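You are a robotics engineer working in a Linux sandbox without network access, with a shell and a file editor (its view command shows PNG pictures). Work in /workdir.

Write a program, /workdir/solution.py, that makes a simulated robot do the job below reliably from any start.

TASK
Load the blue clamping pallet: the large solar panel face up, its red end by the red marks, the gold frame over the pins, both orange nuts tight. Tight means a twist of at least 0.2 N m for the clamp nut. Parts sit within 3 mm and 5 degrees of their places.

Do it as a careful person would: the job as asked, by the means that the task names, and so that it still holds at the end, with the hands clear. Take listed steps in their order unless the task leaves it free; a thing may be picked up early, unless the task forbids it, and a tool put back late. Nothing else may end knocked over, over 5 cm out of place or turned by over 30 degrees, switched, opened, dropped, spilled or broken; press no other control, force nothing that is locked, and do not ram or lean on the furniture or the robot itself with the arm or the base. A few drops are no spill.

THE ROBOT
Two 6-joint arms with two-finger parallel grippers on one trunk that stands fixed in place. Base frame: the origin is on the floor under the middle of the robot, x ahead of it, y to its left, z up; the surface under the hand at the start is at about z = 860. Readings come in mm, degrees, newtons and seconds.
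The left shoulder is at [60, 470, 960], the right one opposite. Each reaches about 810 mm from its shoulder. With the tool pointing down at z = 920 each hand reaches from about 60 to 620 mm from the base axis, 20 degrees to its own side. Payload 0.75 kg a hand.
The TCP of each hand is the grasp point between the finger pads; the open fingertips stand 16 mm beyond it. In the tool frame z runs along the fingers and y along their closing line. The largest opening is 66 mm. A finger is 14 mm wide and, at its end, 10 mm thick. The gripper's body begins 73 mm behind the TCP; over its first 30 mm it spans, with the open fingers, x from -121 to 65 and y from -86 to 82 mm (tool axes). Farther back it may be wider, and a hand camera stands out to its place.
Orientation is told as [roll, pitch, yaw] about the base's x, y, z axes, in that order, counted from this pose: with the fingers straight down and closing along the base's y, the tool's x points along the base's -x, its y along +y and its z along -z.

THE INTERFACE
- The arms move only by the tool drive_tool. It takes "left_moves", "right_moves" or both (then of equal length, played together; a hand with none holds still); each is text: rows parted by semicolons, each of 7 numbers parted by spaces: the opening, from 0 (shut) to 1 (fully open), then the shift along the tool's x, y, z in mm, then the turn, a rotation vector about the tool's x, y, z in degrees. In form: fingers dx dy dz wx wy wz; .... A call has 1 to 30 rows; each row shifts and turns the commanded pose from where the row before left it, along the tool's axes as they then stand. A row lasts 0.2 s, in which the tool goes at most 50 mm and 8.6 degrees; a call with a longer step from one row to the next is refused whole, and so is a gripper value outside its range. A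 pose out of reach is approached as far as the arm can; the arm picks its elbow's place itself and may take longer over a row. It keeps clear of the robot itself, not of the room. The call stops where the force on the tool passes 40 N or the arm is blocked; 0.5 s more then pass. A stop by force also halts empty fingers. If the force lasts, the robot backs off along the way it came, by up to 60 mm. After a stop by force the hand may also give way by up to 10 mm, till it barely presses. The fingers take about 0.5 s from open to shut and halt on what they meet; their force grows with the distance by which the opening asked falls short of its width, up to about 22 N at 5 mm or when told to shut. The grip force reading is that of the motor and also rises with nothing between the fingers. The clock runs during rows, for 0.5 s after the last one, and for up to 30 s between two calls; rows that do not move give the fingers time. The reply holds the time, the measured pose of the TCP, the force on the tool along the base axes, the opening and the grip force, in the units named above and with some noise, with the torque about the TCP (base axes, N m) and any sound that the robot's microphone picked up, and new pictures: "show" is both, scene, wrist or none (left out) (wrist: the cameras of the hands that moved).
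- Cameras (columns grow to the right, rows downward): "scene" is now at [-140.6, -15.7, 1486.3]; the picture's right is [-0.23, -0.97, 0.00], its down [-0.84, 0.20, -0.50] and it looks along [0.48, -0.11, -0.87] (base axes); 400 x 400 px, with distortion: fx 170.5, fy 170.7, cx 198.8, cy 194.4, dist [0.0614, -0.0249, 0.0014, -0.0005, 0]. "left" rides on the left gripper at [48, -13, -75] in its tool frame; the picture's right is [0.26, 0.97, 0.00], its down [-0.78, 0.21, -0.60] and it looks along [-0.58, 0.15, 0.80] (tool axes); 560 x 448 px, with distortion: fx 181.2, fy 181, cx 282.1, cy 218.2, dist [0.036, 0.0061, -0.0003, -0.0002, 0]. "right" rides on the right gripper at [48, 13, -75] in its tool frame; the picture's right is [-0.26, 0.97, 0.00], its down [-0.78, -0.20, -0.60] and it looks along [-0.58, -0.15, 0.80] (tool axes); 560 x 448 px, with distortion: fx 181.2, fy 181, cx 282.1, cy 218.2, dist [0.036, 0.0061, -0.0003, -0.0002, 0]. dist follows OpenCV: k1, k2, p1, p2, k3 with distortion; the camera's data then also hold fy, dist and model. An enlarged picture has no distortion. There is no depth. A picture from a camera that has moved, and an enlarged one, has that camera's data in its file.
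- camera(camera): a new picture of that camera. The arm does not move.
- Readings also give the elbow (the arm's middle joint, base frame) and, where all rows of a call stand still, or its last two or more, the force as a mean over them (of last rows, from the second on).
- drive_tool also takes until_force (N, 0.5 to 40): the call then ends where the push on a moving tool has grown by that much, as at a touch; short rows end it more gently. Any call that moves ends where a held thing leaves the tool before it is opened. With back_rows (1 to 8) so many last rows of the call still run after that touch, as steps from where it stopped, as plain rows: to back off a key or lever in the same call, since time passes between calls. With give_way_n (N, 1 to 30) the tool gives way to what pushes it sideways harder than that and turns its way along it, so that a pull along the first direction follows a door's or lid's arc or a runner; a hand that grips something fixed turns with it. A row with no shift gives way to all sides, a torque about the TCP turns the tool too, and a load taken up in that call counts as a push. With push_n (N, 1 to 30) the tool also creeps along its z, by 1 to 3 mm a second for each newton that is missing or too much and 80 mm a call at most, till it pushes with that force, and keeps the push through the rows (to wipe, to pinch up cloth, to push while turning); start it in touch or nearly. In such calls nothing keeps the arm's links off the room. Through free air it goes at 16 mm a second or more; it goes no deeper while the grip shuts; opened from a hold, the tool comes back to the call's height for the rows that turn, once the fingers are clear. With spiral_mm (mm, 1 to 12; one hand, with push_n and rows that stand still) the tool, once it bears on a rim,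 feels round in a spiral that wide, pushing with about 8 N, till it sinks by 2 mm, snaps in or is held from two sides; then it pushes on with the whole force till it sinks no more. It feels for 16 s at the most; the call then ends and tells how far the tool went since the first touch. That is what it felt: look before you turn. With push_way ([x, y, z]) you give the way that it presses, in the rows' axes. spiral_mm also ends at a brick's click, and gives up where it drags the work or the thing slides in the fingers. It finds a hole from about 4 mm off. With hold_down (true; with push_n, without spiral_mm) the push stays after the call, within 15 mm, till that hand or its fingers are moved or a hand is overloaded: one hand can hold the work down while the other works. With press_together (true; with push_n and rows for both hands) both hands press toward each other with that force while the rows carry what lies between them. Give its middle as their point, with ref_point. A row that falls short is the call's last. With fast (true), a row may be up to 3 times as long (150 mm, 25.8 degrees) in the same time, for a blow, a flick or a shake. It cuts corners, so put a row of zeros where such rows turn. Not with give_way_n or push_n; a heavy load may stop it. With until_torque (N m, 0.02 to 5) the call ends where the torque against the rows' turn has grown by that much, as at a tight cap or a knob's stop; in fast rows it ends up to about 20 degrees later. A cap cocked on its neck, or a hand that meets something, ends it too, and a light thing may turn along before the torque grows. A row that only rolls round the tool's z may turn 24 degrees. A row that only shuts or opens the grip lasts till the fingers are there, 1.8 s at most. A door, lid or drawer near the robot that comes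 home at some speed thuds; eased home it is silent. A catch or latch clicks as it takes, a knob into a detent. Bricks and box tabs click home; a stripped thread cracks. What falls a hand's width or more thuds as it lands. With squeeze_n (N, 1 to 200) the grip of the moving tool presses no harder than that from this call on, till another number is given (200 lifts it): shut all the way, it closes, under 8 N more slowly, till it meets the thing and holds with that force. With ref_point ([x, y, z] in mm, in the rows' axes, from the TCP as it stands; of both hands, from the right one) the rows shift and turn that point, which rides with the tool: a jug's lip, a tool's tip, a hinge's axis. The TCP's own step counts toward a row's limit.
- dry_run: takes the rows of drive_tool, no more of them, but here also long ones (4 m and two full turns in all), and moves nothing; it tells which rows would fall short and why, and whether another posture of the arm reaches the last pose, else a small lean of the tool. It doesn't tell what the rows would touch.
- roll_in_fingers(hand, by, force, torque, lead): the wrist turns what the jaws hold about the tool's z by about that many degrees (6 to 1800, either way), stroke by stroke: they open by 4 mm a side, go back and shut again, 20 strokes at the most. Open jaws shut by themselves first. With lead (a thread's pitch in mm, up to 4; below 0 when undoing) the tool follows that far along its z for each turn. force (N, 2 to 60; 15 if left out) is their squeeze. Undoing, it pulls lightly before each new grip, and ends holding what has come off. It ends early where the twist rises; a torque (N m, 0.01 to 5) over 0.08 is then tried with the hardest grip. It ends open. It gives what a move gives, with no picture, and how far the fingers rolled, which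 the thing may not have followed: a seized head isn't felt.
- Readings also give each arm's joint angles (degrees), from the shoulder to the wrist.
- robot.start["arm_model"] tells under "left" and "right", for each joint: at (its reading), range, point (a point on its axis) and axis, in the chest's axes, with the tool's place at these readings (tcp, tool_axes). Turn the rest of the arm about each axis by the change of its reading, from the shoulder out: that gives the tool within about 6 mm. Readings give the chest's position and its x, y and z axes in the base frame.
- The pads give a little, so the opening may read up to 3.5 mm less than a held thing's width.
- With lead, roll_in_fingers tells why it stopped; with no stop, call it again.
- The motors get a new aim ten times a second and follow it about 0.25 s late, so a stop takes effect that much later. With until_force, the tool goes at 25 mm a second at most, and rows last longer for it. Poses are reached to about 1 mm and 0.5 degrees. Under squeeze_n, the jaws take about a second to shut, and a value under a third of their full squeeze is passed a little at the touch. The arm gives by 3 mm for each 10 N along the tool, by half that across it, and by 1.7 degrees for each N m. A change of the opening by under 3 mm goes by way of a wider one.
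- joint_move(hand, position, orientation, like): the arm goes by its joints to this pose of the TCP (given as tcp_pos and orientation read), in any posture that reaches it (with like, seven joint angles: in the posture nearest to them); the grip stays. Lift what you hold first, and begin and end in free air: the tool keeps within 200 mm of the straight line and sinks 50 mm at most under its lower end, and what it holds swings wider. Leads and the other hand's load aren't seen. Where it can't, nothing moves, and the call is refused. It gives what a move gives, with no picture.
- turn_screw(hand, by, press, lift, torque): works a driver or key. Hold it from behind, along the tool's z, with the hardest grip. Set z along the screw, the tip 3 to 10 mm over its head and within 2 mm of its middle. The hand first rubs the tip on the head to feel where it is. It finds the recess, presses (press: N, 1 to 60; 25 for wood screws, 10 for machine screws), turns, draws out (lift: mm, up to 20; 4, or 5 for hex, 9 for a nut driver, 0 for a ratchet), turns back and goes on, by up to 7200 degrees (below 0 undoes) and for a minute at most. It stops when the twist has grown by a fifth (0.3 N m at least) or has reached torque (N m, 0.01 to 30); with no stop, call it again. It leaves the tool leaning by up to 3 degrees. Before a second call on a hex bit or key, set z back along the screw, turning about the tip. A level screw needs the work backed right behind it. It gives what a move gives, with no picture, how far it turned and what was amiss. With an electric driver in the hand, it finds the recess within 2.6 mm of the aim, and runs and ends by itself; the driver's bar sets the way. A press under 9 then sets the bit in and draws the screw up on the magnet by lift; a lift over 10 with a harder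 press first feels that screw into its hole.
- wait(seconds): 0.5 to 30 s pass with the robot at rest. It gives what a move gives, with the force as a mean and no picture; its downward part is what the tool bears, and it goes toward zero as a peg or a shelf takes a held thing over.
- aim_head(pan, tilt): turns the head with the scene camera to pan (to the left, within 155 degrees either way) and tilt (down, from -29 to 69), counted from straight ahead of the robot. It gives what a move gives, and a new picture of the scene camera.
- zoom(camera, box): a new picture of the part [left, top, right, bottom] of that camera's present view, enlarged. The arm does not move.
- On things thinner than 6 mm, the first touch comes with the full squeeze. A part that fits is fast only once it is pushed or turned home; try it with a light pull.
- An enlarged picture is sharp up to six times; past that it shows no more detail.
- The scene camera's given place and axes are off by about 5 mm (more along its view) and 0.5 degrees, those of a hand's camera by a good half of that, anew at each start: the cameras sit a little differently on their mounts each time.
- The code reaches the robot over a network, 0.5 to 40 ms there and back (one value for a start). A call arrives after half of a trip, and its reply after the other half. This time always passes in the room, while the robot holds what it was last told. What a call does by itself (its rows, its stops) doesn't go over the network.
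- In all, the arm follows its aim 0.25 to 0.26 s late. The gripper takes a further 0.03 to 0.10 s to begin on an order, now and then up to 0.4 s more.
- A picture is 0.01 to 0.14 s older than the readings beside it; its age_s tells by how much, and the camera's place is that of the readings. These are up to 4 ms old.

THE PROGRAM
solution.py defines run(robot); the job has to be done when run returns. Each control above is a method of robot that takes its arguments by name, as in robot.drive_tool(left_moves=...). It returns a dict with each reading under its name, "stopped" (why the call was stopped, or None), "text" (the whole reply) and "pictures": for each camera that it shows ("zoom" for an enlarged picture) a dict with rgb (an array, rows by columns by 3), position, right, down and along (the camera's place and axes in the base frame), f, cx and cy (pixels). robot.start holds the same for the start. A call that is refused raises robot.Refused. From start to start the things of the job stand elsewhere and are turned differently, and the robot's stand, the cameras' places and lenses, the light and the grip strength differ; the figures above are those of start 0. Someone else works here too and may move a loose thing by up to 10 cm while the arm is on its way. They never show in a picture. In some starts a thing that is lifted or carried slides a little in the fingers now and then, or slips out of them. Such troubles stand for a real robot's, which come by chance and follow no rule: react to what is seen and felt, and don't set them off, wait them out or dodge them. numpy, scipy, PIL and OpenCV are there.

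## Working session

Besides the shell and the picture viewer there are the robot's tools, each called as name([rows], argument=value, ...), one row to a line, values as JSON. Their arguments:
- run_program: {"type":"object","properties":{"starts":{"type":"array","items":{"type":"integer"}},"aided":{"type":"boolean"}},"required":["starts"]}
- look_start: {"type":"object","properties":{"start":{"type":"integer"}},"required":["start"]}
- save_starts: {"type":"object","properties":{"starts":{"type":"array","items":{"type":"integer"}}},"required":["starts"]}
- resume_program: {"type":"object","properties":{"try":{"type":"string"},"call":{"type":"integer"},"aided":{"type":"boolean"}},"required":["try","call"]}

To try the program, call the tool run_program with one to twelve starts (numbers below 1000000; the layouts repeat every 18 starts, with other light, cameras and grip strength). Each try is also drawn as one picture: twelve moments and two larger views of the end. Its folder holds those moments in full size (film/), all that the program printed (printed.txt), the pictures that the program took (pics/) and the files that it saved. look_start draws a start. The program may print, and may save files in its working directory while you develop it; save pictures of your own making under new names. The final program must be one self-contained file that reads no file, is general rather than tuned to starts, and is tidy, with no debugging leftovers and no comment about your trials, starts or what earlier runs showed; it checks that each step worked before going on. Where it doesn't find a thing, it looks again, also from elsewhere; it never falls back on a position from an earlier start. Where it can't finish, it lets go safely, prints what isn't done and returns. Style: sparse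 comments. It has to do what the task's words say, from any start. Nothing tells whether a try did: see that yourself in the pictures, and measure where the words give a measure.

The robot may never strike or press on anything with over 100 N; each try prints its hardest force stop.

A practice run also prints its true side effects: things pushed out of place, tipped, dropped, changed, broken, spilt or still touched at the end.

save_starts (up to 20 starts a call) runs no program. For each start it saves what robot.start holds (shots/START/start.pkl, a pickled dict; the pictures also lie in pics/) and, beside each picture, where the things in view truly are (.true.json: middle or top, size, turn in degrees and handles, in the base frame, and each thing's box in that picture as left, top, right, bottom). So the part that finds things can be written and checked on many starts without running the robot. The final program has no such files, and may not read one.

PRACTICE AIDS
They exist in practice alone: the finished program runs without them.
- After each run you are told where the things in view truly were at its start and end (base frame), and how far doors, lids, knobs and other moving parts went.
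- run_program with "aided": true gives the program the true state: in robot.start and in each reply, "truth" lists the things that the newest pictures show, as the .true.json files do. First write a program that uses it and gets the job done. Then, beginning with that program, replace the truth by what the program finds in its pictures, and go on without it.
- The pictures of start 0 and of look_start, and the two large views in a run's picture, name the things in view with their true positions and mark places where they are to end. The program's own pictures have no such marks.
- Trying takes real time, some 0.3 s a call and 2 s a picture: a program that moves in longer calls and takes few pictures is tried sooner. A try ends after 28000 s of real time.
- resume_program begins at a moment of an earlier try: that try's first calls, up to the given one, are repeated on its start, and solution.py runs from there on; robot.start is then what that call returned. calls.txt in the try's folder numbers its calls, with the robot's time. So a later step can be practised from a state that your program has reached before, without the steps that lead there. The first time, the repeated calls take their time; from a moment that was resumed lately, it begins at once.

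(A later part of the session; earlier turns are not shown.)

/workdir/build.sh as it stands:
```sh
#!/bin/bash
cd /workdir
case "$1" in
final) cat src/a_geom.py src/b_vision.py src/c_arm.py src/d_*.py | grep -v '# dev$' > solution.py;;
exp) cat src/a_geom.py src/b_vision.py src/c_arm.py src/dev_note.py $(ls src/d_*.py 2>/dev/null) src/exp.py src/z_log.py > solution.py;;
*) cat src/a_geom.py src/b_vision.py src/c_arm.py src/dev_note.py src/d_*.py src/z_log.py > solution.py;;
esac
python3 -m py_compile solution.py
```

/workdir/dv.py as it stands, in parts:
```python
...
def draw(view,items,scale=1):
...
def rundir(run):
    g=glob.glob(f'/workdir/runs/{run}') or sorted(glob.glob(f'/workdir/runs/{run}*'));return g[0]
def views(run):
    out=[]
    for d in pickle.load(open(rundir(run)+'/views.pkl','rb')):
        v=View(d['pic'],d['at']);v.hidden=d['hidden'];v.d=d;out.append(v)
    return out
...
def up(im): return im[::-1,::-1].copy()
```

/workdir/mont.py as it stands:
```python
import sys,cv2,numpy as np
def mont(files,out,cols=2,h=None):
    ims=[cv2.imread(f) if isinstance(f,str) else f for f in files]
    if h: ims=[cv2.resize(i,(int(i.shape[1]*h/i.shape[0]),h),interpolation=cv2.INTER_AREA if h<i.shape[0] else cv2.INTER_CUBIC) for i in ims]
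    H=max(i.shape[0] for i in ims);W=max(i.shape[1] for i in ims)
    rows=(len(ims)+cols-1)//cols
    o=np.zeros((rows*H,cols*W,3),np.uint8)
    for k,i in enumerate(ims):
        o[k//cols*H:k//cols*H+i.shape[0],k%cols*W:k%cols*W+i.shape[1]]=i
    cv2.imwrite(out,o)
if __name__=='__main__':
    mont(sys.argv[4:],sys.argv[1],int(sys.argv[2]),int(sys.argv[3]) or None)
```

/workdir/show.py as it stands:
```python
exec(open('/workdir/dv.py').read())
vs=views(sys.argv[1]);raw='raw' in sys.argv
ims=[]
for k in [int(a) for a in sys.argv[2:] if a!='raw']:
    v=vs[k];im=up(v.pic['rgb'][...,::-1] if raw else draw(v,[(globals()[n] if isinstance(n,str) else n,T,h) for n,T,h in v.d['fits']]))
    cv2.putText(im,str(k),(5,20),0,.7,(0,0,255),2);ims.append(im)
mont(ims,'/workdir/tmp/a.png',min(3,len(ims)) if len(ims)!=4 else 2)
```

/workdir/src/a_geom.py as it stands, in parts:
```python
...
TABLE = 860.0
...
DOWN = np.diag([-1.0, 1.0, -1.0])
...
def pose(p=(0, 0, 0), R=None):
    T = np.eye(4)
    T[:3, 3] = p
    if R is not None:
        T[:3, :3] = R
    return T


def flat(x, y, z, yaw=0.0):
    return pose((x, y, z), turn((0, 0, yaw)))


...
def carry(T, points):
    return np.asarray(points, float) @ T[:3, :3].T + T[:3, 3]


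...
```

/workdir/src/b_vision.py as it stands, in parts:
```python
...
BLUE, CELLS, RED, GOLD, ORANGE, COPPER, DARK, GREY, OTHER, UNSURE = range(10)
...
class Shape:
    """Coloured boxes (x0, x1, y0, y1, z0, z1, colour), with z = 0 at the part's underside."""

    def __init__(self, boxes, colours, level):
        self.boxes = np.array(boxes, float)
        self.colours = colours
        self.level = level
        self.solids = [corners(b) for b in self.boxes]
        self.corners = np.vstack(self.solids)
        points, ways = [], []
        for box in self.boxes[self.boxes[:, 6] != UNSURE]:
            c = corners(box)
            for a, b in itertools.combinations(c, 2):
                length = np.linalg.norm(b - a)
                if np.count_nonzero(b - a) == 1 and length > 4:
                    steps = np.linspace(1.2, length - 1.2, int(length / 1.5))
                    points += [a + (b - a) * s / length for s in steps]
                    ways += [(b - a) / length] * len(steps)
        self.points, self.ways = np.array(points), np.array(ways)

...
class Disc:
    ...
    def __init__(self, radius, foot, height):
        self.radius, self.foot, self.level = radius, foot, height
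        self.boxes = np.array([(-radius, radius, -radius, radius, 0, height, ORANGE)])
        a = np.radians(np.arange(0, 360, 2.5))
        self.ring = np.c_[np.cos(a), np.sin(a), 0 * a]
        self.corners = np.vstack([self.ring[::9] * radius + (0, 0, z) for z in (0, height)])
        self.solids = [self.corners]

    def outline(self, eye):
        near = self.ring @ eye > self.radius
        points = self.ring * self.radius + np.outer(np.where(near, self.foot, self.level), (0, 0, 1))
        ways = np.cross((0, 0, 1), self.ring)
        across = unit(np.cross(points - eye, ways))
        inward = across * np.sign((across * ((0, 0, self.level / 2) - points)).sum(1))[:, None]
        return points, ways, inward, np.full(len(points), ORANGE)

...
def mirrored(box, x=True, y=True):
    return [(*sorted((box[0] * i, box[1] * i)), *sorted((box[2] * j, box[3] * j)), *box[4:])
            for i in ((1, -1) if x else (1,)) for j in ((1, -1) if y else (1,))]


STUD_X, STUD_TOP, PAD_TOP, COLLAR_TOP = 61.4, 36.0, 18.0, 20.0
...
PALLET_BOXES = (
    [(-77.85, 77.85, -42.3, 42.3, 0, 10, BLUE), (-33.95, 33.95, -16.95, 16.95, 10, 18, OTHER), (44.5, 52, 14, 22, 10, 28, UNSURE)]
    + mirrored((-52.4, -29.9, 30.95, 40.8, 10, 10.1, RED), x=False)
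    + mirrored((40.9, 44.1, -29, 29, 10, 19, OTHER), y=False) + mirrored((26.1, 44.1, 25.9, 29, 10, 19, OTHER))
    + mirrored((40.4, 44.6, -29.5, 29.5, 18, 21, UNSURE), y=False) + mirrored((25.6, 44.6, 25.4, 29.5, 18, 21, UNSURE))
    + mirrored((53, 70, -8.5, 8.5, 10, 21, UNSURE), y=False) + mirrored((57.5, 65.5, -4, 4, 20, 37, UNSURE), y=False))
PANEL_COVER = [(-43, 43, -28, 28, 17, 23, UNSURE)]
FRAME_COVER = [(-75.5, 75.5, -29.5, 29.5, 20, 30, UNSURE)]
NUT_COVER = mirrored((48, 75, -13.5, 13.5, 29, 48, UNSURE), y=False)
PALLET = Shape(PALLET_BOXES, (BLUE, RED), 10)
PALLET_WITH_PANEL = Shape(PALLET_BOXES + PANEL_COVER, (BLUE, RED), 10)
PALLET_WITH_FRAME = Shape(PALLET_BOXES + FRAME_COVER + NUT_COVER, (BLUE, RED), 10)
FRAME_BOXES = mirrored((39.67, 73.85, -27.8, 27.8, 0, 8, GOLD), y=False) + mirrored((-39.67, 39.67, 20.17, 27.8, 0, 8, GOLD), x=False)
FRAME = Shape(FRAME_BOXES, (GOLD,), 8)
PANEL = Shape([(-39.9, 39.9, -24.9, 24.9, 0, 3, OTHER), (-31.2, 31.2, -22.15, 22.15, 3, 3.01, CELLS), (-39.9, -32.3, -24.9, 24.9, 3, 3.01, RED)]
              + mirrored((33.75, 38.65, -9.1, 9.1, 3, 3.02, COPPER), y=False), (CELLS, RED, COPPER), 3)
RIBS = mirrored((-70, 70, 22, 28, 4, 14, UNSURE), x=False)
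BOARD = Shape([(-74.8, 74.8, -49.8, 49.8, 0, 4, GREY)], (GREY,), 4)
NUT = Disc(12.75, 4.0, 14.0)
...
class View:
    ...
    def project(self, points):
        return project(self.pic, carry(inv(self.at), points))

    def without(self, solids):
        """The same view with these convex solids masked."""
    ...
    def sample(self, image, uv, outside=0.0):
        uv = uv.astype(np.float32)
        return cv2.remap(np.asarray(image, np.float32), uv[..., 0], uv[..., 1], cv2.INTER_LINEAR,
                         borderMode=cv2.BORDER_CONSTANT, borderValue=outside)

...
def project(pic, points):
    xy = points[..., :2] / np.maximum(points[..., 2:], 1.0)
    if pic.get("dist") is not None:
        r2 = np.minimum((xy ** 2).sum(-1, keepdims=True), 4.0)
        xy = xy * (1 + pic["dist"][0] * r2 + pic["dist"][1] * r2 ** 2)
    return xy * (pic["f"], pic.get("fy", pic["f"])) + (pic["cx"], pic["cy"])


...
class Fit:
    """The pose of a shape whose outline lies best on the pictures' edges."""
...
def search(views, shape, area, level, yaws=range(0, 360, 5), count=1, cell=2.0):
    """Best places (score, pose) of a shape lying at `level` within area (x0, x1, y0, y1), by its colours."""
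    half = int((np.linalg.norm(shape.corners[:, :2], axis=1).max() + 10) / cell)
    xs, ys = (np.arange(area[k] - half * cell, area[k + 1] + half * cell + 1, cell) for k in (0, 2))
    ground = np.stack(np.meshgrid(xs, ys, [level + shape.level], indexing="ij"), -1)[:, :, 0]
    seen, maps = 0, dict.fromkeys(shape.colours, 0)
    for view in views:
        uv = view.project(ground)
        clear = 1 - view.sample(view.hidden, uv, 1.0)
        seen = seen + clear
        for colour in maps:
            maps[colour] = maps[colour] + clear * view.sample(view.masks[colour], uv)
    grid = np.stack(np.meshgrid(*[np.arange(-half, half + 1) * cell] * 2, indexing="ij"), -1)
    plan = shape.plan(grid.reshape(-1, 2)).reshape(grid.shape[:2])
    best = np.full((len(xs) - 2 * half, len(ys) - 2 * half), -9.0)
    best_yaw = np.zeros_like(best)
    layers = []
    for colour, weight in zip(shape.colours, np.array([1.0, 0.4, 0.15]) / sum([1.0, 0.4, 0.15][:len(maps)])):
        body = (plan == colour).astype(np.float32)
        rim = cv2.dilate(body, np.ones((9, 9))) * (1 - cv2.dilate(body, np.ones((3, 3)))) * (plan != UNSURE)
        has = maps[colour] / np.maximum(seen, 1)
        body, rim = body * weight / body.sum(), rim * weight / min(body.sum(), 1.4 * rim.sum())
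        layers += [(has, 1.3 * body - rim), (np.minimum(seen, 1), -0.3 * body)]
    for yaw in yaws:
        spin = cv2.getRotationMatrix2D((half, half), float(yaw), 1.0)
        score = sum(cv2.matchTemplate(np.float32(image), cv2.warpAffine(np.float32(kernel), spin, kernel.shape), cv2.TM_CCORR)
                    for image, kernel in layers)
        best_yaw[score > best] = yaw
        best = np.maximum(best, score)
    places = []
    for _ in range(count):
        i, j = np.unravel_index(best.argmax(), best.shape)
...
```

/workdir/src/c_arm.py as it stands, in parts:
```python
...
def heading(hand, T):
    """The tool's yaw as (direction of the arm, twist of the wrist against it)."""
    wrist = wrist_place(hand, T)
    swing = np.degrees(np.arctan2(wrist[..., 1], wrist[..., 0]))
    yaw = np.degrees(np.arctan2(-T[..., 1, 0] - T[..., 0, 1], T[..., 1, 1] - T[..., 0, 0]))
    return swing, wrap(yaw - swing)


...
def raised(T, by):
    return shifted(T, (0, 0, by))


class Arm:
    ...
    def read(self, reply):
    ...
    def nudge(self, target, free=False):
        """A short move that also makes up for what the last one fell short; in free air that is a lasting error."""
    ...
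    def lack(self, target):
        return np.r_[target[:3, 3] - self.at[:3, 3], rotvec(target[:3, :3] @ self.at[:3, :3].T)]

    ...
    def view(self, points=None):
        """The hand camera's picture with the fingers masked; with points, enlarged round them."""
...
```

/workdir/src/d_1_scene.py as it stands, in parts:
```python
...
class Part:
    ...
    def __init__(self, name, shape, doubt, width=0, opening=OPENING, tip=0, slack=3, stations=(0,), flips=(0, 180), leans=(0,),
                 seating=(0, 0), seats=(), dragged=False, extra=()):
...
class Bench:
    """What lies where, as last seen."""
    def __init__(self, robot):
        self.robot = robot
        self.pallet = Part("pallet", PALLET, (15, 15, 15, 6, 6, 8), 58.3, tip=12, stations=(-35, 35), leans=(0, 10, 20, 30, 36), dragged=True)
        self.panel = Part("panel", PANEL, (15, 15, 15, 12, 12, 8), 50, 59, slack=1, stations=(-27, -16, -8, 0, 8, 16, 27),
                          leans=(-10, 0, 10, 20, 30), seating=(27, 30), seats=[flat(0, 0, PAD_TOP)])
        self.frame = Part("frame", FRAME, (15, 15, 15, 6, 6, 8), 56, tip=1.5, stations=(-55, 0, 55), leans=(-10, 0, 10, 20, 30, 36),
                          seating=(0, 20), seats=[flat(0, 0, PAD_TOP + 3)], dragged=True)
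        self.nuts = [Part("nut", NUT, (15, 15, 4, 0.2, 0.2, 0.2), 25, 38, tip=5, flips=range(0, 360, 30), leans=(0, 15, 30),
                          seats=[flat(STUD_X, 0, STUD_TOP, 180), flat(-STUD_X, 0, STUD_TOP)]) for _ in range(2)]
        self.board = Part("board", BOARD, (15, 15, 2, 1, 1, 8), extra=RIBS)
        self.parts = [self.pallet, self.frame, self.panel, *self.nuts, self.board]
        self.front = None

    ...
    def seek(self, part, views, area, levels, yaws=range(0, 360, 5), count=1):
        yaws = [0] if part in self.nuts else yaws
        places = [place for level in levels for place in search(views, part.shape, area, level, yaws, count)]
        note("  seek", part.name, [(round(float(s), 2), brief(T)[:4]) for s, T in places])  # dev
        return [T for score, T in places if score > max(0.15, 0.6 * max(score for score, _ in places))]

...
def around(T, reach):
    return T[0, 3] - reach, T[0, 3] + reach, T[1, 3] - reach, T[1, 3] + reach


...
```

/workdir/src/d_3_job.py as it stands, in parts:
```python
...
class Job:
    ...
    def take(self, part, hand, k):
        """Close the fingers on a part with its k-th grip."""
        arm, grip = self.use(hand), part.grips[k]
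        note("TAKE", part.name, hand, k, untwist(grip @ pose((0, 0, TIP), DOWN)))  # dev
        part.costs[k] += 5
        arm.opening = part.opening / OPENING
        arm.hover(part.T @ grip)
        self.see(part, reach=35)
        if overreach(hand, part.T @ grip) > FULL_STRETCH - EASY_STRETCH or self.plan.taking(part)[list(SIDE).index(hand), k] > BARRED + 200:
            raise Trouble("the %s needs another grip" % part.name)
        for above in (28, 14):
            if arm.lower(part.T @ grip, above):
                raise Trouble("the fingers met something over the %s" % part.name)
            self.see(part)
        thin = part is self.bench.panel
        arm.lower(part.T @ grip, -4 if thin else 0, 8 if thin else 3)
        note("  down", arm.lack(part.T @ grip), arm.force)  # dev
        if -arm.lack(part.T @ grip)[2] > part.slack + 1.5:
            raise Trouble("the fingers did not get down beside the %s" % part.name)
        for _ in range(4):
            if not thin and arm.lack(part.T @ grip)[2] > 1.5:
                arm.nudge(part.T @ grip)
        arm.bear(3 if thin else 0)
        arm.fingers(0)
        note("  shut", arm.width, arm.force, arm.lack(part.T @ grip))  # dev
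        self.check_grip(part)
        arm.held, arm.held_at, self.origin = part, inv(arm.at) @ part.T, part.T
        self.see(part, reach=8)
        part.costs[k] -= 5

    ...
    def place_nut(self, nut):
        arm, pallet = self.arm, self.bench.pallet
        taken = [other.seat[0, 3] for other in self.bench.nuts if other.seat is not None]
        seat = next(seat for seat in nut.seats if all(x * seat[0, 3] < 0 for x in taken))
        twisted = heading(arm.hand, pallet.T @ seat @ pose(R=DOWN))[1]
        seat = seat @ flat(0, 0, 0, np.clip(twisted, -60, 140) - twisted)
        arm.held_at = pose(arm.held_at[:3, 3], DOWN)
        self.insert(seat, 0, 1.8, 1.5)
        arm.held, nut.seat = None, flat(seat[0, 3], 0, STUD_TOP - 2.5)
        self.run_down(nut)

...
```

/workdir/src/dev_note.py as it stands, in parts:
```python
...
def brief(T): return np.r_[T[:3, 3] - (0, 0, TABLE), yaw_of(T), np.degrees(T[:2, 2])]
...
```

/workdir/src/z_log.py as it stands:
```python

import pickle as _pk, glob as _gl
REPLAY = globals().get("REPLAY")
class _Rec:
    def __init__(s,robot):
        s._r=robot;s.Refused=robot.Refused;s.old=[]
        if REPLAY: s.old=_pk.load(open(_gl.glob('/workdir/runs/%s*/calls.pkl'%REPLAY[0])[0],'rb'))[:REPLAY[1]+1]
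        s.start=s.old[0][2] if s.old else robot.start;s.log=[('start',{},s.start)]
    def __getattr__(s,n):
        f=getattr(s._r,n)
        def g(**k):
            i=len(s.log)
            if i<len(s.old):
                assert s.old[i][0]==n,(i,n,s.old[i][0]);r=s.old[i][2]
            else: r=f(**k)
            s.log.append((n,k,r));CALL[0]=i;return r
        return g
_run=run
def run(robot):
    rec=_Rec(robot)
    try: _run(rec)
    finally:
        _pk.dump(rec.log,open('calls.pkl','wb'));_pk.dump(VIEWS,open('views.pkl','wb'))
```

View /workdir/tmp/a.png

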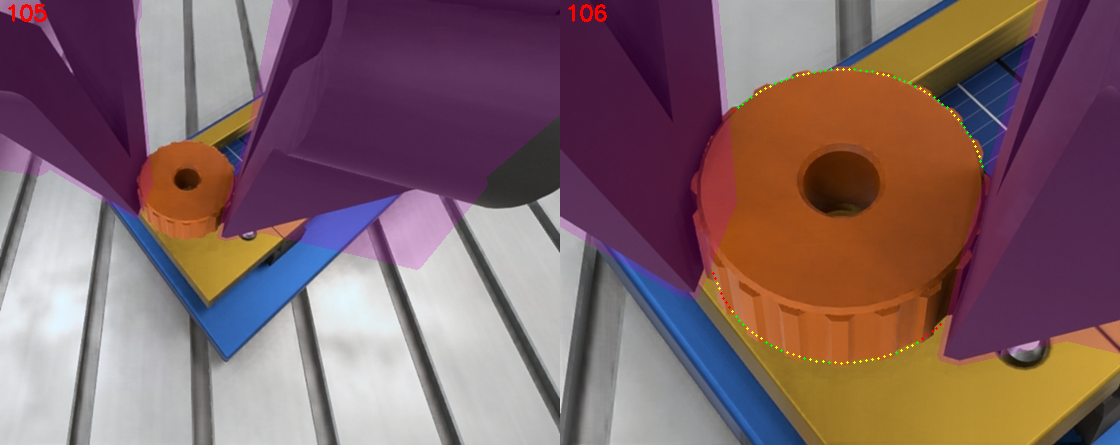

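```bash
cd /workdir && grep -n "^#6[0-9] \|^#7[0-9] " runs/029_start13/printed.txt | cut -c1-190 | tail -12; sed -n 66,80p runs/029_start13/calls.txt | cut -c1-150
```

```text
46:#62   fit panel 13 339 0.8 [375.06 -18.89  18.03 -39.7    0.27  -0.41] [0.08 0.06 0.25 0.8  0.32 0.1 ]
47:#62   fit pallet 13 316 1.0 [374.52 -18.86  -0.88 -39.56  -0.21  -0.52] [0.05 0.06 0.13 0.28 0.13 0.06]
48:#62   SEATED panel [ 0.38  0.5   0.91 -0.39  0.3  -0.14]
49:#65   seek pallet [(0.74, array([381.52,  -9.86,  -0.88, -35.56]))]
50:#65   fit pallet 14 393 0.93 [382.43  -9.95  -3.65 -35.38  -0.33  -3.41] [0.17 0.07 0.28 0.34 0.16 0.07]
51:#66   fit pallet 15 426 1.0 [380.49 -26.3    0.92 -35.22   0.08  -0.09] [0.1  0.05 0.18 0.24 0.11 0.05]
52:#66 TAKE frame left 14 [  0.     0.     2.72   0.   -10.     0.  ]
53:#68   seek frame [(0.85, array([378.27, 157.14,   0.84, 169.67]))]
54:#68   fit frame 16 328 1.0 [376.27 157.49  -0.01 168.89  -0.74  -0.77] [0.09 0.06 0.2  0.6  0.15 0.06]
55:#77   fit frame 17 65 0.19 [374.76 154.44   2.35 169.18  -2.03   0.08] [15.    2.58  6.71  5.42  4.22  1.81]
56:#77 TROUBLE the frame is not where it was
66 66.7 s zoom
67 71.8 s drive_tool
68 71.8 s zoom
69 73.0 s drive_tool
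70 74.0 s drive_tool
71 74.7 s drive_tool
72 75.4 s drive_tool
73 76.1 s drive_tool
74 76.9 s drive_tool
75 77.6 s drive_tool
76 78.3 s drive_tool
77 78.3 s zoom
78 79.5 s drive_tool
79 80.6 s drive_tool
80 86.8 s drive_tool
```

```bash
cd /workdir && python3 show.py 029 16 17; cat jl.py
```

```text
exec(open('dv.py').read())
def jq(r,h):
    s=-SIDE[h];return np.array(r[h+"_joint angles"])[[0,1,3,4,5,6]]*(s,1,1,s,1,s)-(0,0,90,0,0,0)
def track(run):
    c=calls(run);aim={h:forward(h,jq(c[0][2],h)) for h in SIDE};q={h:jq(c[0][2],h) for h in SIDE};cq=dict(q);out=[]
    for i,(n,k,r) in enumerate(c):
        if n=='joint_move':
            h=k['hand'];aim[h]=upright(*k['position'],0);q[h]=jq(r,h);cq[h]=q[h]
        if n!='drive_tool': continue
        for h in SIDE:
            if h+'_moves' in k:
                for row in k[h+'_moves'].split(';'): aim[h]=aim[h]@twist(np.array(row.split(),float)[1:])
                q1=jq(r,h)
                if r['stopped']: aim[h]=forward(h,q1)
                c1=joints_for(h,aim[h]);c1=q1+wrap(c1-q1)
                out.append((i,h,q1,q1-q[h],c1-q1,c1-cq[h],np.array(r[h+'_ft_force']),r));q[h]=q1;cq[h]=c1
    return out
if __name__=='__main__':
    np.set_printoptions(formatter={'float':lambda x:'%5.1f'%x})
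    for i,h,q,dq,e,dc,f,r in track(sys.argv[1]):
        if int(sys.argv[2])<=i<=int(sys.argv[3]): print(i,h[0],'dc',np.clip(dc,-9.9,9.9),'dq',np.clip(dq,-9.9,9.9),'e',e,'f',f,'p',forward(h,q)[:3,3],r[h+'_width'])
```

View /workdir/tmp/a.png

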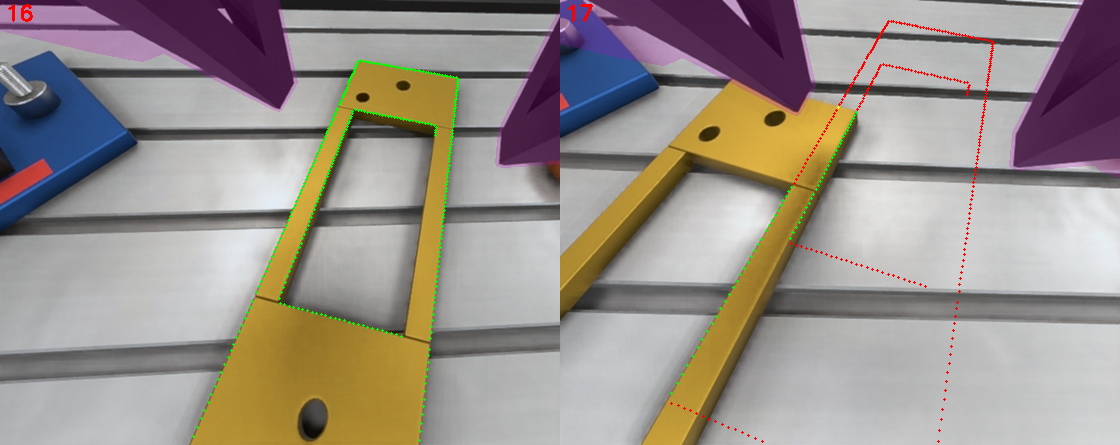

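```bash
cd /workdir && python3 - <<'E'
p='src/b_vision.py';s=open(p).read()
s=s.replace("""    def __init__(self, boxes, colours, level):
        self.boxes = np.array(boxes, float)
        self.colours = colours
        self.level = level
""","""    def __init__(self, boxes, colours):
        self.boxes = np.array(boxes, float)
        self.colours = colours
""")
s=s.replace("""FRAME_COVER = [(-75.5, 75.5, -29.5, 29.5, 20, 30, UNSURE)]
NUT_COVER = mirrored((48, 75, -13.5, 13.5, 29, 48, UNSURE), y=False)
PALLET = Shape(PALLET_BOXES, (BLUE, RED), 10)
PALLET_WITH_PANEL = Shape(PALLET_BOXES + PANEL_COVER, (BLUE, RED), 10)
PALLET_WITH_FRAME = Shape(PALLET_BOXES + FRAME_COVER + NUT_COVER, (BLUE, RED), 10)
FRAME_BOXES = mirrored((39.67, 73.85, -27.8, 27.8, 0, 8, GOLD), y=False) + mirrored((-39.67, 39.67, 20.17, 27.8, 0, 8, GOLD), x=False)
FRAME = Shape(FRAME_BOXES, (GOLD,), 8)
""","""NUT_COVER = mirrored((48, 75, -13.5, 13.5, 29, 48, UNSURE), y=False)
FRAME_BOXES = mirrored((39.67, 73.85, -27.8, 27.8, 0, 8, GOLD), y=False) + mirrored((-39.67, 39.67, 20.17, 27.8, 0, 8, GOLD), x=False)
SEATED_FRAME = [(*box[:4], 21, 29, GOLD) for box in FRAME_BOXES] + [(-40, 40, -25, 25, 18, 21, OTHER)]
PALLET = Shape(PALLET_BOXES, (BLUE, RED))
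PALLET_WITH_PANEL = Shape(PALLET_BOXES + PANEL_COVER, (BLUE, RED))
PALLET_WITH_FRAME = Shape(PALLET_BOXES + SEATED_FRAME + NUT_COVER, (GOLD, BLUE, RED))
FRAME = Shape(FRAME_BOXES, (GOLD,))
""")
s=s.replace("(CELLS, RED, COPPER), 3)","(CELLS, RED, COPPER))").replace("(GREY,), 4)","(GREY,))")
s=s.replace("""self.radius, self.foot, self.level = radius, foot, height""","""self.radius, self.foot, self.height = radius, foot, height""")
s=s.replace("np.where(near, self.foot, self.level)","np.where(near, self.foot, self.height)").replace("(0, 0, self.level / 2)","(0, 0, self.height / 2)")
old=s[s.index("    ground = np.stack(np.meshgrid(xs, ys, [level + shape.level]"):s.index("    grid = np.stack(np.meshgrid(*[np.arange(-half")]
s=s.replace(old,"")
old=s[s.index("    for colour, weight in zip(shape.colours, np.array([1.0, 0.4, 0.15])"):s.index("    for yaw in yaws:")]
s=s.replace(old,"""    for colour, weight in zip(shape.colours, np.array([1.0, 0.4, 0.15]) / sum([1.0, 0.4, 0.15][:len(shape.colours)])):
        top = level + shape.boxes[shape.boxes[:, 6] == colour, 5].max()
        uvs = [view.project(np.stack(np.meshgrid(xs, ys, [top], indexing="ij"), -1)[:, :, 0]) for view in views]
        clear = [1 - view.sample(view.hidden, uv, 1.0) for view, uv in zip(views, uvs)]
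        has = sum(c * view.sample(view.masks[colour], uv) for c, view, uv in zip(clear, views, uvs)) / np.maximum(sum(clear), 1)
        body = (plan == colour).astype(np.float32)
        rim = cv2.dilate(body, np.ones((9, 9))) * (1 - cv2.dilate(body, np.ones((3, 3)))) * (plan != UNSURE)
        body, rim = body * weight / body.sum(), rim * weight / min(body.sum(), 1.4 * rim.sum())
        layers += [(has, 1.3 * body - rim), (np.minimum(sum(clear), 1), -0.3 * body)]
""")
open(p,'w').write(s)
p='src/d_3_job.py';s=open(p).read()
s=s.replace("""        twisted = heading(arm.hand, pallet.T @ seat @ pose(R=DOWN))[1]
        seat = seat @ flat(0, 0, 0, np.clip(twisted, -60, 140) - twisted)
""","""        seat = seat @ flat(0, 0, 0, 140 - heading(arm.hand, pallet.T @ seat @ pose(R=DOWN))[1])
""")
open(p,'w').write(s)
p='src/d_1_scene.py';s=open(p).read()
s=s.replace("seats=[flat(STUD_X, 0, STUD_TOP, 180), flat(-STUD_X, 0, STUD_TOP)]","seats=[flat(x, 0, STUD_TOP) for x in (STUD_X, -STUD_X)]")
open(p,'w').write(s)
E
cat dv.py; grep -n "level" src/b_vision.py
```

```text
import pickle,json,sys,time,glob
for _f in ['a_geom','b_vision','c_arm','dev_note']+sorted(f.split('/')[-1][:-3] for f in glob.glob('/workdir/src/d_*.py')):
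    exec(compile(open(f'/workdir/src/{_f}.py').read(),_f,'exec'))
from mont import mont
def draw(view,items,scale=1):
    im=np.clip(view.rgb[...,::-1],0,255).astype(np.uint8).copy()
    im[view.hidden>0]=(im[view.hidden>0]*.8+np.array([40,0,40])).astype(np.uint8)
    if scale!=1: im=cv2.resize(im,None,fx=scale,fy=scale,interpolation=cv2.INTER_CUBIC)
    for shape,T,*hid in items:
        v=copy.copy(view)
        if hid: v.hidden=hid[0]
        p,uv,n,off=match_edges(v,shape,T,3)
        for q,o in zip(view.project(carry(T,p)),off):
            cv2.circle(im,tuple(int(round(v)) for v in (q+.5)*scale-.5),1,(0,255,0) if abs(o)<1.2 else (0,255,255) if np.isfinite(o) else (0,0,255),-1)
    return im
def rundir(run):
    g=glob.glob(f'/workdir/runs/{run}') or sorted(glob.glob(f'/workdir/runs/{run}*'));return g[0]
def views(run):
    out=[]
    for d in pickle.load(open(rundir(run)+'/views.pkl','rb')):
        v=View(d['pic'],d['at']);v.hidden=d['hidden'];v.d=d;out.append(v)
    return out
def calls(run): return pickle.load(open(rundir(run)+'/calls.pkl','rb'))
def up(im): return im[::-1,::-1].copy()
231:def search(views, shape, area, level, yaws=range(0, 360, 5), count=1, cell=2.0):
232:    """Best places (score, pose) of a shape lying at `level` within area (x0, x1, y0, y1), by its colours."""
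241:        top = level + shape.boxes[shape.boxes[:, 6] == colour, 5].max()
258:        places.append((best[i, j], flat(xs[i + half], ys[j + half], level, best_yaw[i, j])))
```

```bash
cd /workdir && cat > tmp/t.py <<'E'
exec(open('/workdir/dv.py').read())
import re
vs=views('029');b=Bench(None);b.pallet.shape=PALLET_WITH_FRAME;ims=[]
def note(*a): pass
L=open(rundir('029')+'/printed.txt').read().split('\n')
for i,l in enumerate(L):
    m=re.match(r'#\d+\s+fit pallet (\d+) (\d+) (\S+) \[(.*?)\]',l)
    if m and 'fit nut' in L[i-2]+L[i-1] and int(m[1])>30 and 'seek board' not in L[i+3]+L[i+4]+L[i+5]:
        k=int(m[1])-1;g=np.array(m[4].split(),float);T=flat(375,77,TABLE,39.2)
        v=vs[k].without([carry(vs[k+1].d['fits'][0][1],NUT.corners)])
        pl=search([v],PALLET_WITH_FRAME,around(T,25),TABLE,39.2+np.arange(-16,17,4))
        f=Fit([v],PALLET_WITH_FRAME,pl[0][1],(15,15,2,1,1,8))
        print(k,m[2],m[3],round(pl[0][0],2),brief(pl[0][1])[:4],f.count,round(f.share,2),brief(f.T),f.spread)
        ims.append(up(draw(v,[(PALLET_WITH_FRAME,f.T)])))
mont(ims[:2],'tmp/a.png',2)
E
python3 tmp/t.py
```

```text
40 0 0.0 0.17 [376.   64.    0.   39.2] 132 0.98 [374.88  63.84   0.97  39.55   0.27   0.36] [0.37 0.48 0.85 0.42 0.59 0.29]
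49 0 0.0 0.13 [374.   68.    0.   39.2] 120 0.66 [373.46  65.78  -1.24  39.5    0.61   0.83] [0.22 0.63 0.83 0.71 0.45 0.26]
58 0 0.0 0.14 [370.   72.    0.   35.2] 119 0.71 [372.57  67.73  -2.45  39.33   0.82   0.55] [0.21 0.6  0.85 0.7  0.45 0.24]
67 44 0.94 0.12 [374.   70.    0.   39.2] 124 0.69 [373.45  67.83  -2.15  39.36   0.67   0.43] [0.22 0.58 0.83 0.53 0.45 0.28]
69 0 0.0 0.16 [374.   70.    0.   39.2] 122 0.92 [373.07  68.31  -1.1   39.25   0.54  -0.37] [0.39 0.42 0.68 0.37 0.62 0.27]
78 0 0.0 0.13 [374.   70.    0.   39.2] 133 0.74 [373.78  68.25  -2.46  39.41   0.82   0.41] [0.2  0.53 0.81 0.51 0.44 0.25]
87 0 0.0 0.14 [374.   70.    0.   39.2] 129 0.75 [374.2   68.7   -2.02  39.56   0.75   0.41] [0.21 0.55 0.84 0.57 0.45 0.24]
96 29 0.88 0.11 [374.   70.    0.   39.2] 100 0.62 [374.23  68.09  -1.81  39.34   0.59   0.39] [0.25 0.71 0.89 0.71 0.48 0.41]Traceback (most recent call last):
  File "/workdir/tmp/t.py", line 8, in <module>
    if m and 'fit nut' in L[i-2]+L[i-1] and int(m[1])>30 and 'seek board' not in L[i+3]+L[i+4]+L[i+5]:
                                                                                 ~^^^^^
IndexError: list index out of range
```

View /workdir/tmp/a.png

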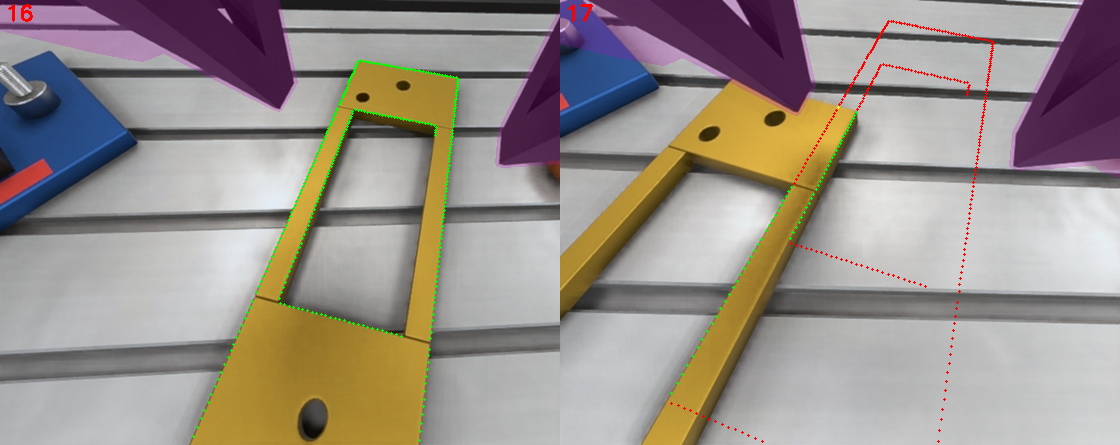

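```bash
cd /workdir && sed -i "s/^for i,l in enumerate(L):/for i,l in enumerate(L[:-8]):/" tmp/t.py && python3 tmp/t.py >/dev/null
```

```text
(no output)
```

View /workdir/tmp/a.png

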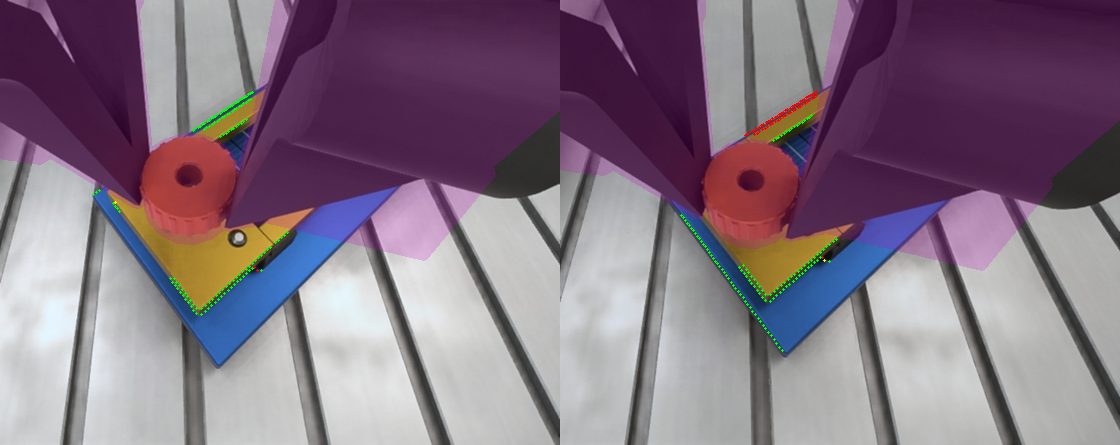

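```bash
cd /workdir && python3 - <<'E'
p='src/d_3_job.py';s=open(p).read()
s=s.replace("""        seat = seat @ flat(0, 0, 0, 140 - heading(arm.hand, pallet.T @ seat @ pose(R=DOWN))[1])
""","""        twisted = heading(arm.hand, pallet.T @ seat @ pose(R=DOWN))[1]
        seat = seat @ flat(0, 0, 0, (twisted + 25) % 180 - 25 - twisted)
""")
s=s.replace("""            if not thin and arm.lack(part.T @ grip)[2] > 1.5:
                arm.nudge(part.T @ grip)
""","""            if arm.lack(part.T @ grip)[2] > (4 if thin else 1.5):
                arm.nudge(raised(part.T @ grip, -2 * thin))
""")
open(p,'w').write(s)
p='src/d_1_scene.py';s=open(p).read()
s=s.replace("if score > max(0.15, 0.6 * max(","if score > max(0.06, 0.6 * max(")
open(p,'w').write(s)
E
./build.sh exp
```

```text
(no output)
```

run_program(starts=[13], aided=true)

```text
start 13: the program ran to its end; ended at 608 s after 662 calls; force stops 0; side effects: cp nut1 is still touched; picture: runs/030_start13/film.png
truly, at the start (base frame, mm): clamping pallet middle [373.0, -23.0, 878.0], turned -39.0 degrees; large solar panel middle [379.0, -253.0, 875.0], turned -50.0 degrees; clamp frame middle [369.0, 163.0, 864.0], turned 166.0 degrees; clamp nut middle [354.0, 253.0, 867.0], turned -78.0 degrees; clamp nut middle [446.0, 257.0, 867.0], turned -7.0 degrees; ribbed parts board middle [394.0, -236.0, 867.0], turned -85.0 degrees; stopper switch middle [575.0, 150.0, 924.0], turned to 0.0 degrees (shut 0.0, open 90.0); emergency stop button middle [575.0, -80.0, 939.0], slid to 0.0 (shut 0.0, open 8.0); belt switch middle [575.0, 205.0, 924.0], turned to 50.0 degrees (shut 0.0, open 100.0); clamp switch middle [575.0, 95.0, 924.0], turned to 0.0 degrees (shut 0.0, open 90.0); main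 switch middle [575.0, -15.0, 923.0], turned to 90.0 degrees (shut 0.0, open 90.0); wiping sponge middle [550.0, -172.0, 871.0]; reset button middle [575.0, 40.0, 917.0], slid to -0.0 (shut 0.0, open 4.0); ink pad middle [553.0, -250.0, 865.0], turned -90.0 degrees; rubber stamp middle [555.0, -312.0, 890.0], turned -2.0 degrees
truly, at the end (base frame, mm): clamping pallet middle [378.0, 55.0, 878.0], turned 26.0 degrees; large solar panel middle [378.0, 55.0, 879.0], turned 26.0 degrees; clamp frame middle [378.0, 55.0, 885.0], turned 27.0 degrees; clamp nut middle [323.0, 27.0, 896.0], turned -76.0 degrees; reset button middle [575.0, 40.0, 917.0], slid to -0.0 (shut 0.0, open 4.0); main switch middle [575.0, -15.0, 923.0], turned to 90.0 degrees (shut 0.0, open 90.0); emergency stop button middle [575.0, -80.0, 939.0], slid to 0.0 (shut 0.0, open 8.0); ribbed parts board middle [394.0, -236.0, 867.0], turned -85.0 degrees; wiping sponge middle [550.0, -172.0, 871.0]; belt switch middle [575.0, 205.0, 924.0], turned to 50.0 degrees (shut 0.0, open 100.0); rubber stamp middle [555.0, -312.0, 890.0], turned -2.0 degrees; ink pad middle [553.0, -250.0, 865.0], turned -90.0 degrees; solar panel middle [750.0, 20.0, 861.0], turned -82.0 degrees; antistatic brush middle [692.0, -172.0, 869.0], turned 10.0 degrees; cracked solar panel middle [750.0, -70.0, 861.0], turned -70.0 degrees
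truly, parts that move: stopper switch turns from 0 (shut) to 90 (open) degrees: 0 at the start, 0 to 0 on the way, 0 at the end; emergency stop button slides from 0 (shut) to 8 (open) mm: 0 at the start, 0 to 0 on the way, 0 at the end; belt switch turns from 0 (shut) to 100 (open) degrees: 50 at the start, 50 to 50 on the way, 50 at the end; clamp switch turns from 0 (shut) to 90 (open) degrees: 0 at the start, 0 to 0 on the way, 0 at the end; main switch turns from 0 (shut) to 90 (open) degrees: 90 at the start, 90 to 90 on the way, 90 at the end; reset button slides from 0 (shut) to 4 (open) mm: -0 at the start, -0 to -0 on the way, -0 at the end; test button slides from 0 (shut) to 4 (open) mm: -0 at the start, -0 to -0 on the way, -0 at the end; supplies cupboard door turns from 0 (shut) to 110 (open) degrees: 0 at the start, 0 to 0 on the way, 0 at the end
 1.7  -1.69]
#557   regrip [-0.64  0.61  0.38  0.97  1.16  0.  ]
#576 stroke 3 159.6 [0.08 0.02 0.04 0.05 0.04 0.06 0.01 0.04 0.03 0.12 0.06 0.03 0.06 0.03 0.05 0.  ] [-1.6  2.5  0.5] 23.8 [325.8   27.    50.1  -39.41   1.94  -1.91] [[372.0, 68.0, 878.0, 33.0], [423.0, 101.0, 896.0, -43.0], [321.0, 34.0, 898.0, -178.0]] -76.0
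#580   fit pallet 92 191 0.93 [374.07  62.71  -0.49  36.91   0.46   0.68] [0.1  0.15 0.2  0.26 0.15 0.12]
#581   fit nut 93 106 0.74 [325.09  26.51  32.18  36.91   0.46   0.68] [0.05 0.1  0.16 0.2  0.2  0.2 ]
#581   nut off [ 0.05  0.32 -1.67]
#583   regrip [ 0.14 -0.19  0.98 -0.11 -0.16 -0.1 ]
#602 stroke 4 159.8 [0.05 0.06 0.05 0.05 0.02 0.02 0.02 0.05 0.01 0.05 0.03 0.04 0.04 0.06 0.01 0.03] [-5.4  9.4 -1.9] 23.8 [326.42  25.13  49.29 -39.4    0.64  -0.47] [[373.0, 67.0, 878.0, 34.0], [423.0, 101.0, 896.0, -43.0], [322.0, 33.0, 898.0, -138.0]] -77.0
#606   fit pallet 94 192 0.89 [374.72  61.76  -0.6   37.54   0.45   0.53] [0.1  0.14 0.17 0.23 0.15 0.11]
#607   fit nut 95 104 0.72 [325.9   25.37  30.89  37.54   0.45   0.53] [0.05 0.11 0.16 0.2  0.2  0.2 ]
#607   nut off [ 0.14  0.82 -2.74]
#610   regrip [-0.95  0.08 -0.41  0.15 -0.    0.15]
#629 stroke 5 160.0 [ 0.09 -0.01  0.04  0.03  0.02  0.02  0.07  0.06  0.06  0.04  0.04  0.09  0.03  0.02  0.04  0.01] [-2.3  4.7 -0.9] 23.9 [326.64  24.76  50.2  -39.6    0.74  -0.64] [[373.0, 66.0, 878.0, 34.0], [424.0, 100.0, 896.0, -43.0], [323.0, 32.0, 897.0, -96.0]] -77.0
#633   fit pallet 96 191 0.9 [374.96  61.    -0.3   37.74   0.45   0.47] [0.1  0.14 0.16 0.23 0.15 0.12]
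#634   fit nut 97 105 0.73 [326.47  24.15  30.2   37.74   0.46   0.48] [0.06 0.13 0.2  0.2  0.2  0.2 ]
#634   nut off [ 0.16  0.5  -3.69]
#634   regrip [-0.8   0.22  0.57  0.83  1.2   0.  ]
#653 stroke 6 159.1 [0.06 0.05 0.03 0.02 0.07 0.05 0.07 0.03 0.03 0.07 0.05 0.02 0.07 0.05 0.05 0.07] [-0.3 -0.5  2.1] 23.5 [326.54  22.87  49.07 -39.12   1.81  -1.52] [[374.0, 64.0, 878.0, 33.0], [425.0, 97.0, 896.0, -44.0], [323.0, 30.0, 896.0, -57.0]] -77.0
#657   fit pallet 98 195 0.92 [375.95  58.31  -0.62  36.62   0.26   0.73] [0.08 0.16 0.19 0.28 0.15 0.1 ]
#658   fit nut 99 109 0.76 [326.59  22.89  28.68  36.62   0.25   0.74] [0.06 0.1  0.17 0.2  0.2  0.2 ]
#658   nut off [ 0.33  0.8  -4.89]
#658   regrip [-0.44  0.65  0.86  1.63  2.21  0.  ]
#662 stroke 7 -140.9 [0.19] [ 3.1 -6.4  5.2] 24.4 [326.82  20.08  49.6  -99.45   2.72  -2.72] [[378.0, 55.0, 878.0, 26.0], [433.0, 82.0, 896.0, -50.0], [323.0, 27.0, 896.0, -76.0]] -76.0
```

```bash
cd /workdir; grep -v "seek\|  fit\|nut off\|regrip" runs/030_start13/printed.txt | cut -c1-290 | tail -n +22 | head -60
```

```text
#146   down [ 0.54 -0.07  0.07 -0.1  -0.17 -0.09] [-3.1  2.9  3. ]
#148   shut 55.0 [ 5.  -4.3  5.3] [ 1.27  0.23  0.55 -0.11 -0.17 -0.  ]
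#151   held [   0.92   -0.09    1.6    16.26   -0.45 -179.18]
#154   off [-3.1   5.63 23.84 -0.3   0.53  0.5 ] [-10.3  17.4  -3.8]
#155   off [-2.79  5.49 23.93 -0.28  0.54  0.38] [-10.3  17.4  -3.8]
#159   off [-0.84  0.28 19.49  0.12  0.5  -0.01] [-0.6  1.8 -3.9]
#163   off [-0.01 -0.1   1.1  -0.14 -0.19  0.05] [ 4.3 -5.   9.2]
#167   SEATED frame [ 0.98 -0.33  1.17 -1.   -0.06  0.07]
#167 PLAN nut 1902.26 [np.float64(12.785888591839107), np.float64(61.35538866764605)]
#167 SHIFT pallet left 0 [375.55 -33.1  -35.67] [372.    70.    39.33]
#167 TAKE pallet left 0 [-35.   0.  12.   0.   0.   0.]
#189   down [-0.95 -0.07  1.35  0.    0.04 -0.09] [  8.7 -13.5   3.4]
#191   shut 58.0 [-3.1  4.4  0.1] [-1.38 -0.57  0.43  0.14  0.01 -0.  ]
#198 TAKE nut left 0 [0. 0. 5. 0. 0. 0.]
#216   down [-0.09 -0.35  0.34  0.04  0.13  0.06] [0.5 0.2 5. ]
#218   shut 23.5 [ 3.9 -1.9  1.6] [-0.33 -0.54  0.78  0.03  0.26  0.22]
#221   held [-1.35 -0.39  5.38 -0.03 -0.26 -0.22]
#224   off [-0.49  8.17 19.11  0.34 -0.   -0.49] [-9.4 10.9 -2.6]
#231   off [-0.79 -0.6  12.79 -0.01 -0.03  0.11] [-0.9  2.2  0. ]
#236   off [-0.1   0.59  1.3   0.39  0.02  0.08] [-5.2  4.   1.6]
#240   off [ 0.09  0.11 -1.63 -0.11 -0.03 -0.33] [ 5.  -4.1 14.3]
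#255 stroke 0 160.6 [0.09 0.04 0.05 0.   0.03 0.05 0.07 0.03 0.05 0.02 0.08 0.07 0.02] [-1.6  2.3  7.1] 23.5 [422.76 104.79  53.67 -25.44   0.3   -1.69] [[369.0, 77.0, 878.0, 37.0], [418.0, 114.0, 901.0, 76.0]] 39.0
#284 stroke 1 160.0 [0.06 0.03 0.04 0.   0.05 0.02 0.06 0.05 0.1  0.04 0.06 0.06 0.05 0.   0.03 0.06] [ 4.7 -4.1 11.2] 24.0 [424.1  103.15  52.37 -25.46   0.9   -0.94] [[370.0, 76.0, 878.0, 36.0], [419.0, 112.0, 900.0, 115.0]] 79.0
#308 stroke 2 159.9 [0.06 0.04 0.03 0.07 0.05 0.07 0.06 0.04 0.06 0.09 0.06 0.07 0.02 0.   0.03 0.02] [-0.1  0.7  7. ] 24.0 [426.3  101.75  49.18 -25.23   1.68  -1.86] [[371.0, 75.0, 878.0, 35.0], [421.0, 111.0, 899.0, 157.0]] 122.0
#337 stroke 3 160.3 [0.05 0.05 0.06 0.02 0.06 0.04 0.11 0.03 0.03 0.08 0.01 0.02 0.05 0.05 0.02 0.06] [-0.4  0.5  8.2] 23.4 [423.69 102.28  52.21 -25.87   0.34  -0.37] [[371.0, 75.0, 878.0, 35.0], [421.0, 110.0, 898.0, -163.0]] 162.0
#368 stroke 4 160.5 [0.05 0.09 0.02 0.06 0.02 0.03 0.01 0.04 0.04 0.04 0.03 0.06 0.05 0.03 0.07 0.01] [-8.3  7.   5.1] 23.7 [425.41 101.35  52.35 -25.95   0.55  -0.72] [[371.0, 75.0, 878.0, 35.0], [421.0, 110.0, 897.0, -124.0]] -159.0
#400 stroke 5 160.0 [ 0.05  0.02  0.05  0.06  0.03  0.    0.07  0.04 -0.01  0.01  0.05  0.05  0.02  0.06  0.09  0.05] [-4.3  3.1  6. ] 23.9 [426.04  99.91  54.03 -25.57   0.76  -0.8 ] [[371.0, 74.0, 878.0, 35.0], [421.0, 109.0, 897.0, -82.0]] -117.0
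#424 stroke 6 159.9 [0.06 0.06 0.02 0.08 0.03 0.04 0.06 0.08 0.07 0.06 0.05 0.05 0.05 0.12 0.03 0.06] [ 3.5 -2.7  8.2] 23.4 [427.46  98.48  51.71 -25.46   1.53  -1.58] [[372.0, 74.0, 878.0, 34.0], [423.0, 108.0, 896.0, -43.0]] -77.0
#429 TROUBLE the nut is not where it was
#439 TAKE nut left 6 [ 0.  0.  5.  0.  0. 60.]
#453   down [ 2.05 -0.93  3.88 -0.36 -0.62 -0.1 ] [-4.1  4.1  2.3]
#459   shut 24.2 [ 2.5 -2.3  3.2] [ 1.41 -0.94  2.01 -0.24 -0.23  0.14]
#462   held [-0.08 -0.5   3.99  0.34  0.08 59.86]
#465   off [ 4.59  0.73 14.16  1.51  1.38  0.  ] [-6.9 13.  -2.7]
#468   off [-0.64 -1.4   8.18  1.28  0.44  0.18] [  9.3 -13.3   1. ]
#471   off [-0.16 -0.38  4.35  0.18 -0.24 -0.04] [ 10.4 -15.1  -0.3]
#485   off [ 0.6  -0.97 -0.83 -0.14  0.03  0.34] [ 1.8 -5.6 10.9]
#500 stroke 0 160.2 [0.05 0.06 0.06 0.   0.03 0.07 0.04 0.06 0.04 0.06 0.01 0.03 0.05] [ 0.5 -0.8  0.7] 23.5 [325.27  31.39  53.92 -39.3    1.19  -2.12] [[372.0, 73.0, 878.0, 34.0], [423.0, 107.0, 896.0, -43.0], [322.0, 39.0, 901.0, 62.0]] -77.0
#526 stroke 1 160.2 [0.07 0.06 0.06 0.05 0.03 0.06 0.07 0.07 0.03 0.02 0.05 0.01 0.02 0.07 0.   0.04] [ 1.6 -3.3  3.2] 24.0 [325.23  29.29  50.33 -39.56   0.63  -0.82] [[372.0, 71.0, 878.0, 34.0], [422.0, 105.0, 896.0, -43.0], [321.0, 37.0, 900.0, 99.0]] -77.0
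#552 stroke 2 160.3 [0.08 0.07 0.04 0.01 0.07 0.05 0.01 0.02 0.01 0.05 0.05 0.02 0.01 0.05 0.03 0.03] [ 4.4 -6.4  4.5] 23.7 [324.68  29.12  50.21 -39.78   0.76  -0.86] [[372.0, 70.0, 878.0, 34.0], [422.0, 105.0, 896.0, -43.0], [321.0, 36.0, 899.0, 142.0]] -77.0
#576 stroke 3 159.6 [0.08 0.02 0.04 0.05 0.04 0.06 0.01 0.04 0.03 0.12 0.06 0.03 0.06 0.03 0.05 0.  ] [-1.6  2.5  0.5] 23.8 [325.8   27.    50.1  -39.41   1.94  -1.91] [[372.0, 68.0, 878.0, 33.0], [423.0, 101.0, 896.0, -43.0], [321.0, 34.0, 898.0, -178.0]] -76.0
#602 stroke 4 159.8 [0.05 0.06 0.05 0.05 0.02 0.02 0.02 0.05 0.01 0.05 0.03 0.04 0.04 0.06 0.01 0.03] [-5.4  9.4 -1.9] 23.8 [326.42  25.13  49.29 -39.4    0.64  -0.47] [[373.0, 67.0, 878.0, 34.0], [423.0, 101.0, 896.0, -43.0], [322.0, 33.0, 898.0, -138.0]] -77.0
#629 stroke 5 160.0 [ 0.09 -0.01  0.04  0.03  0.02  0.02  0.07  0.06  0.06  0.04  0.04  0.09  0.03  0.02  0.04  0.01] [-2.3  4.7 -0.9] 23.9 [326.64  24.76  50.2  -39.6    0.74  -0.64] [[373.0, 66.0, 878.0, 34.0], [424.0, 100.0, 896.0, -43.0], [323.0, 32.0, 897.0, -96.0]] -77.0
#653 stroke 6 159.1 [0.06 0.05 0.03 0.02 0.07 0.05 0.07 0.03 0.03 0.07 0.05 0.02 0.07 0.05 0.05 0.07] [-0.3 -0.5  2.1] 23.5 [326.54  22.87  49.07 -39.12   1.81  -1.52] [[374.0, 64.0, 878.0, 33.0], [425.0, 97.0, 896.0, -44.0], [323.0, 30.0, 896.0, -57.0]] -77.0
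#662 stroke 7 -140.9 [0.19] [ 3.1 -6.4  5.2] 24.4 [326.82  20.08  49.6  -99.45   2.72  -2.72] [[378.0, 55.0, 878.0, 26.0], [433.0, 82.0, 896.0, -50.0], [323.0, 27.0, 896.0, -76.0]] -76.0
```

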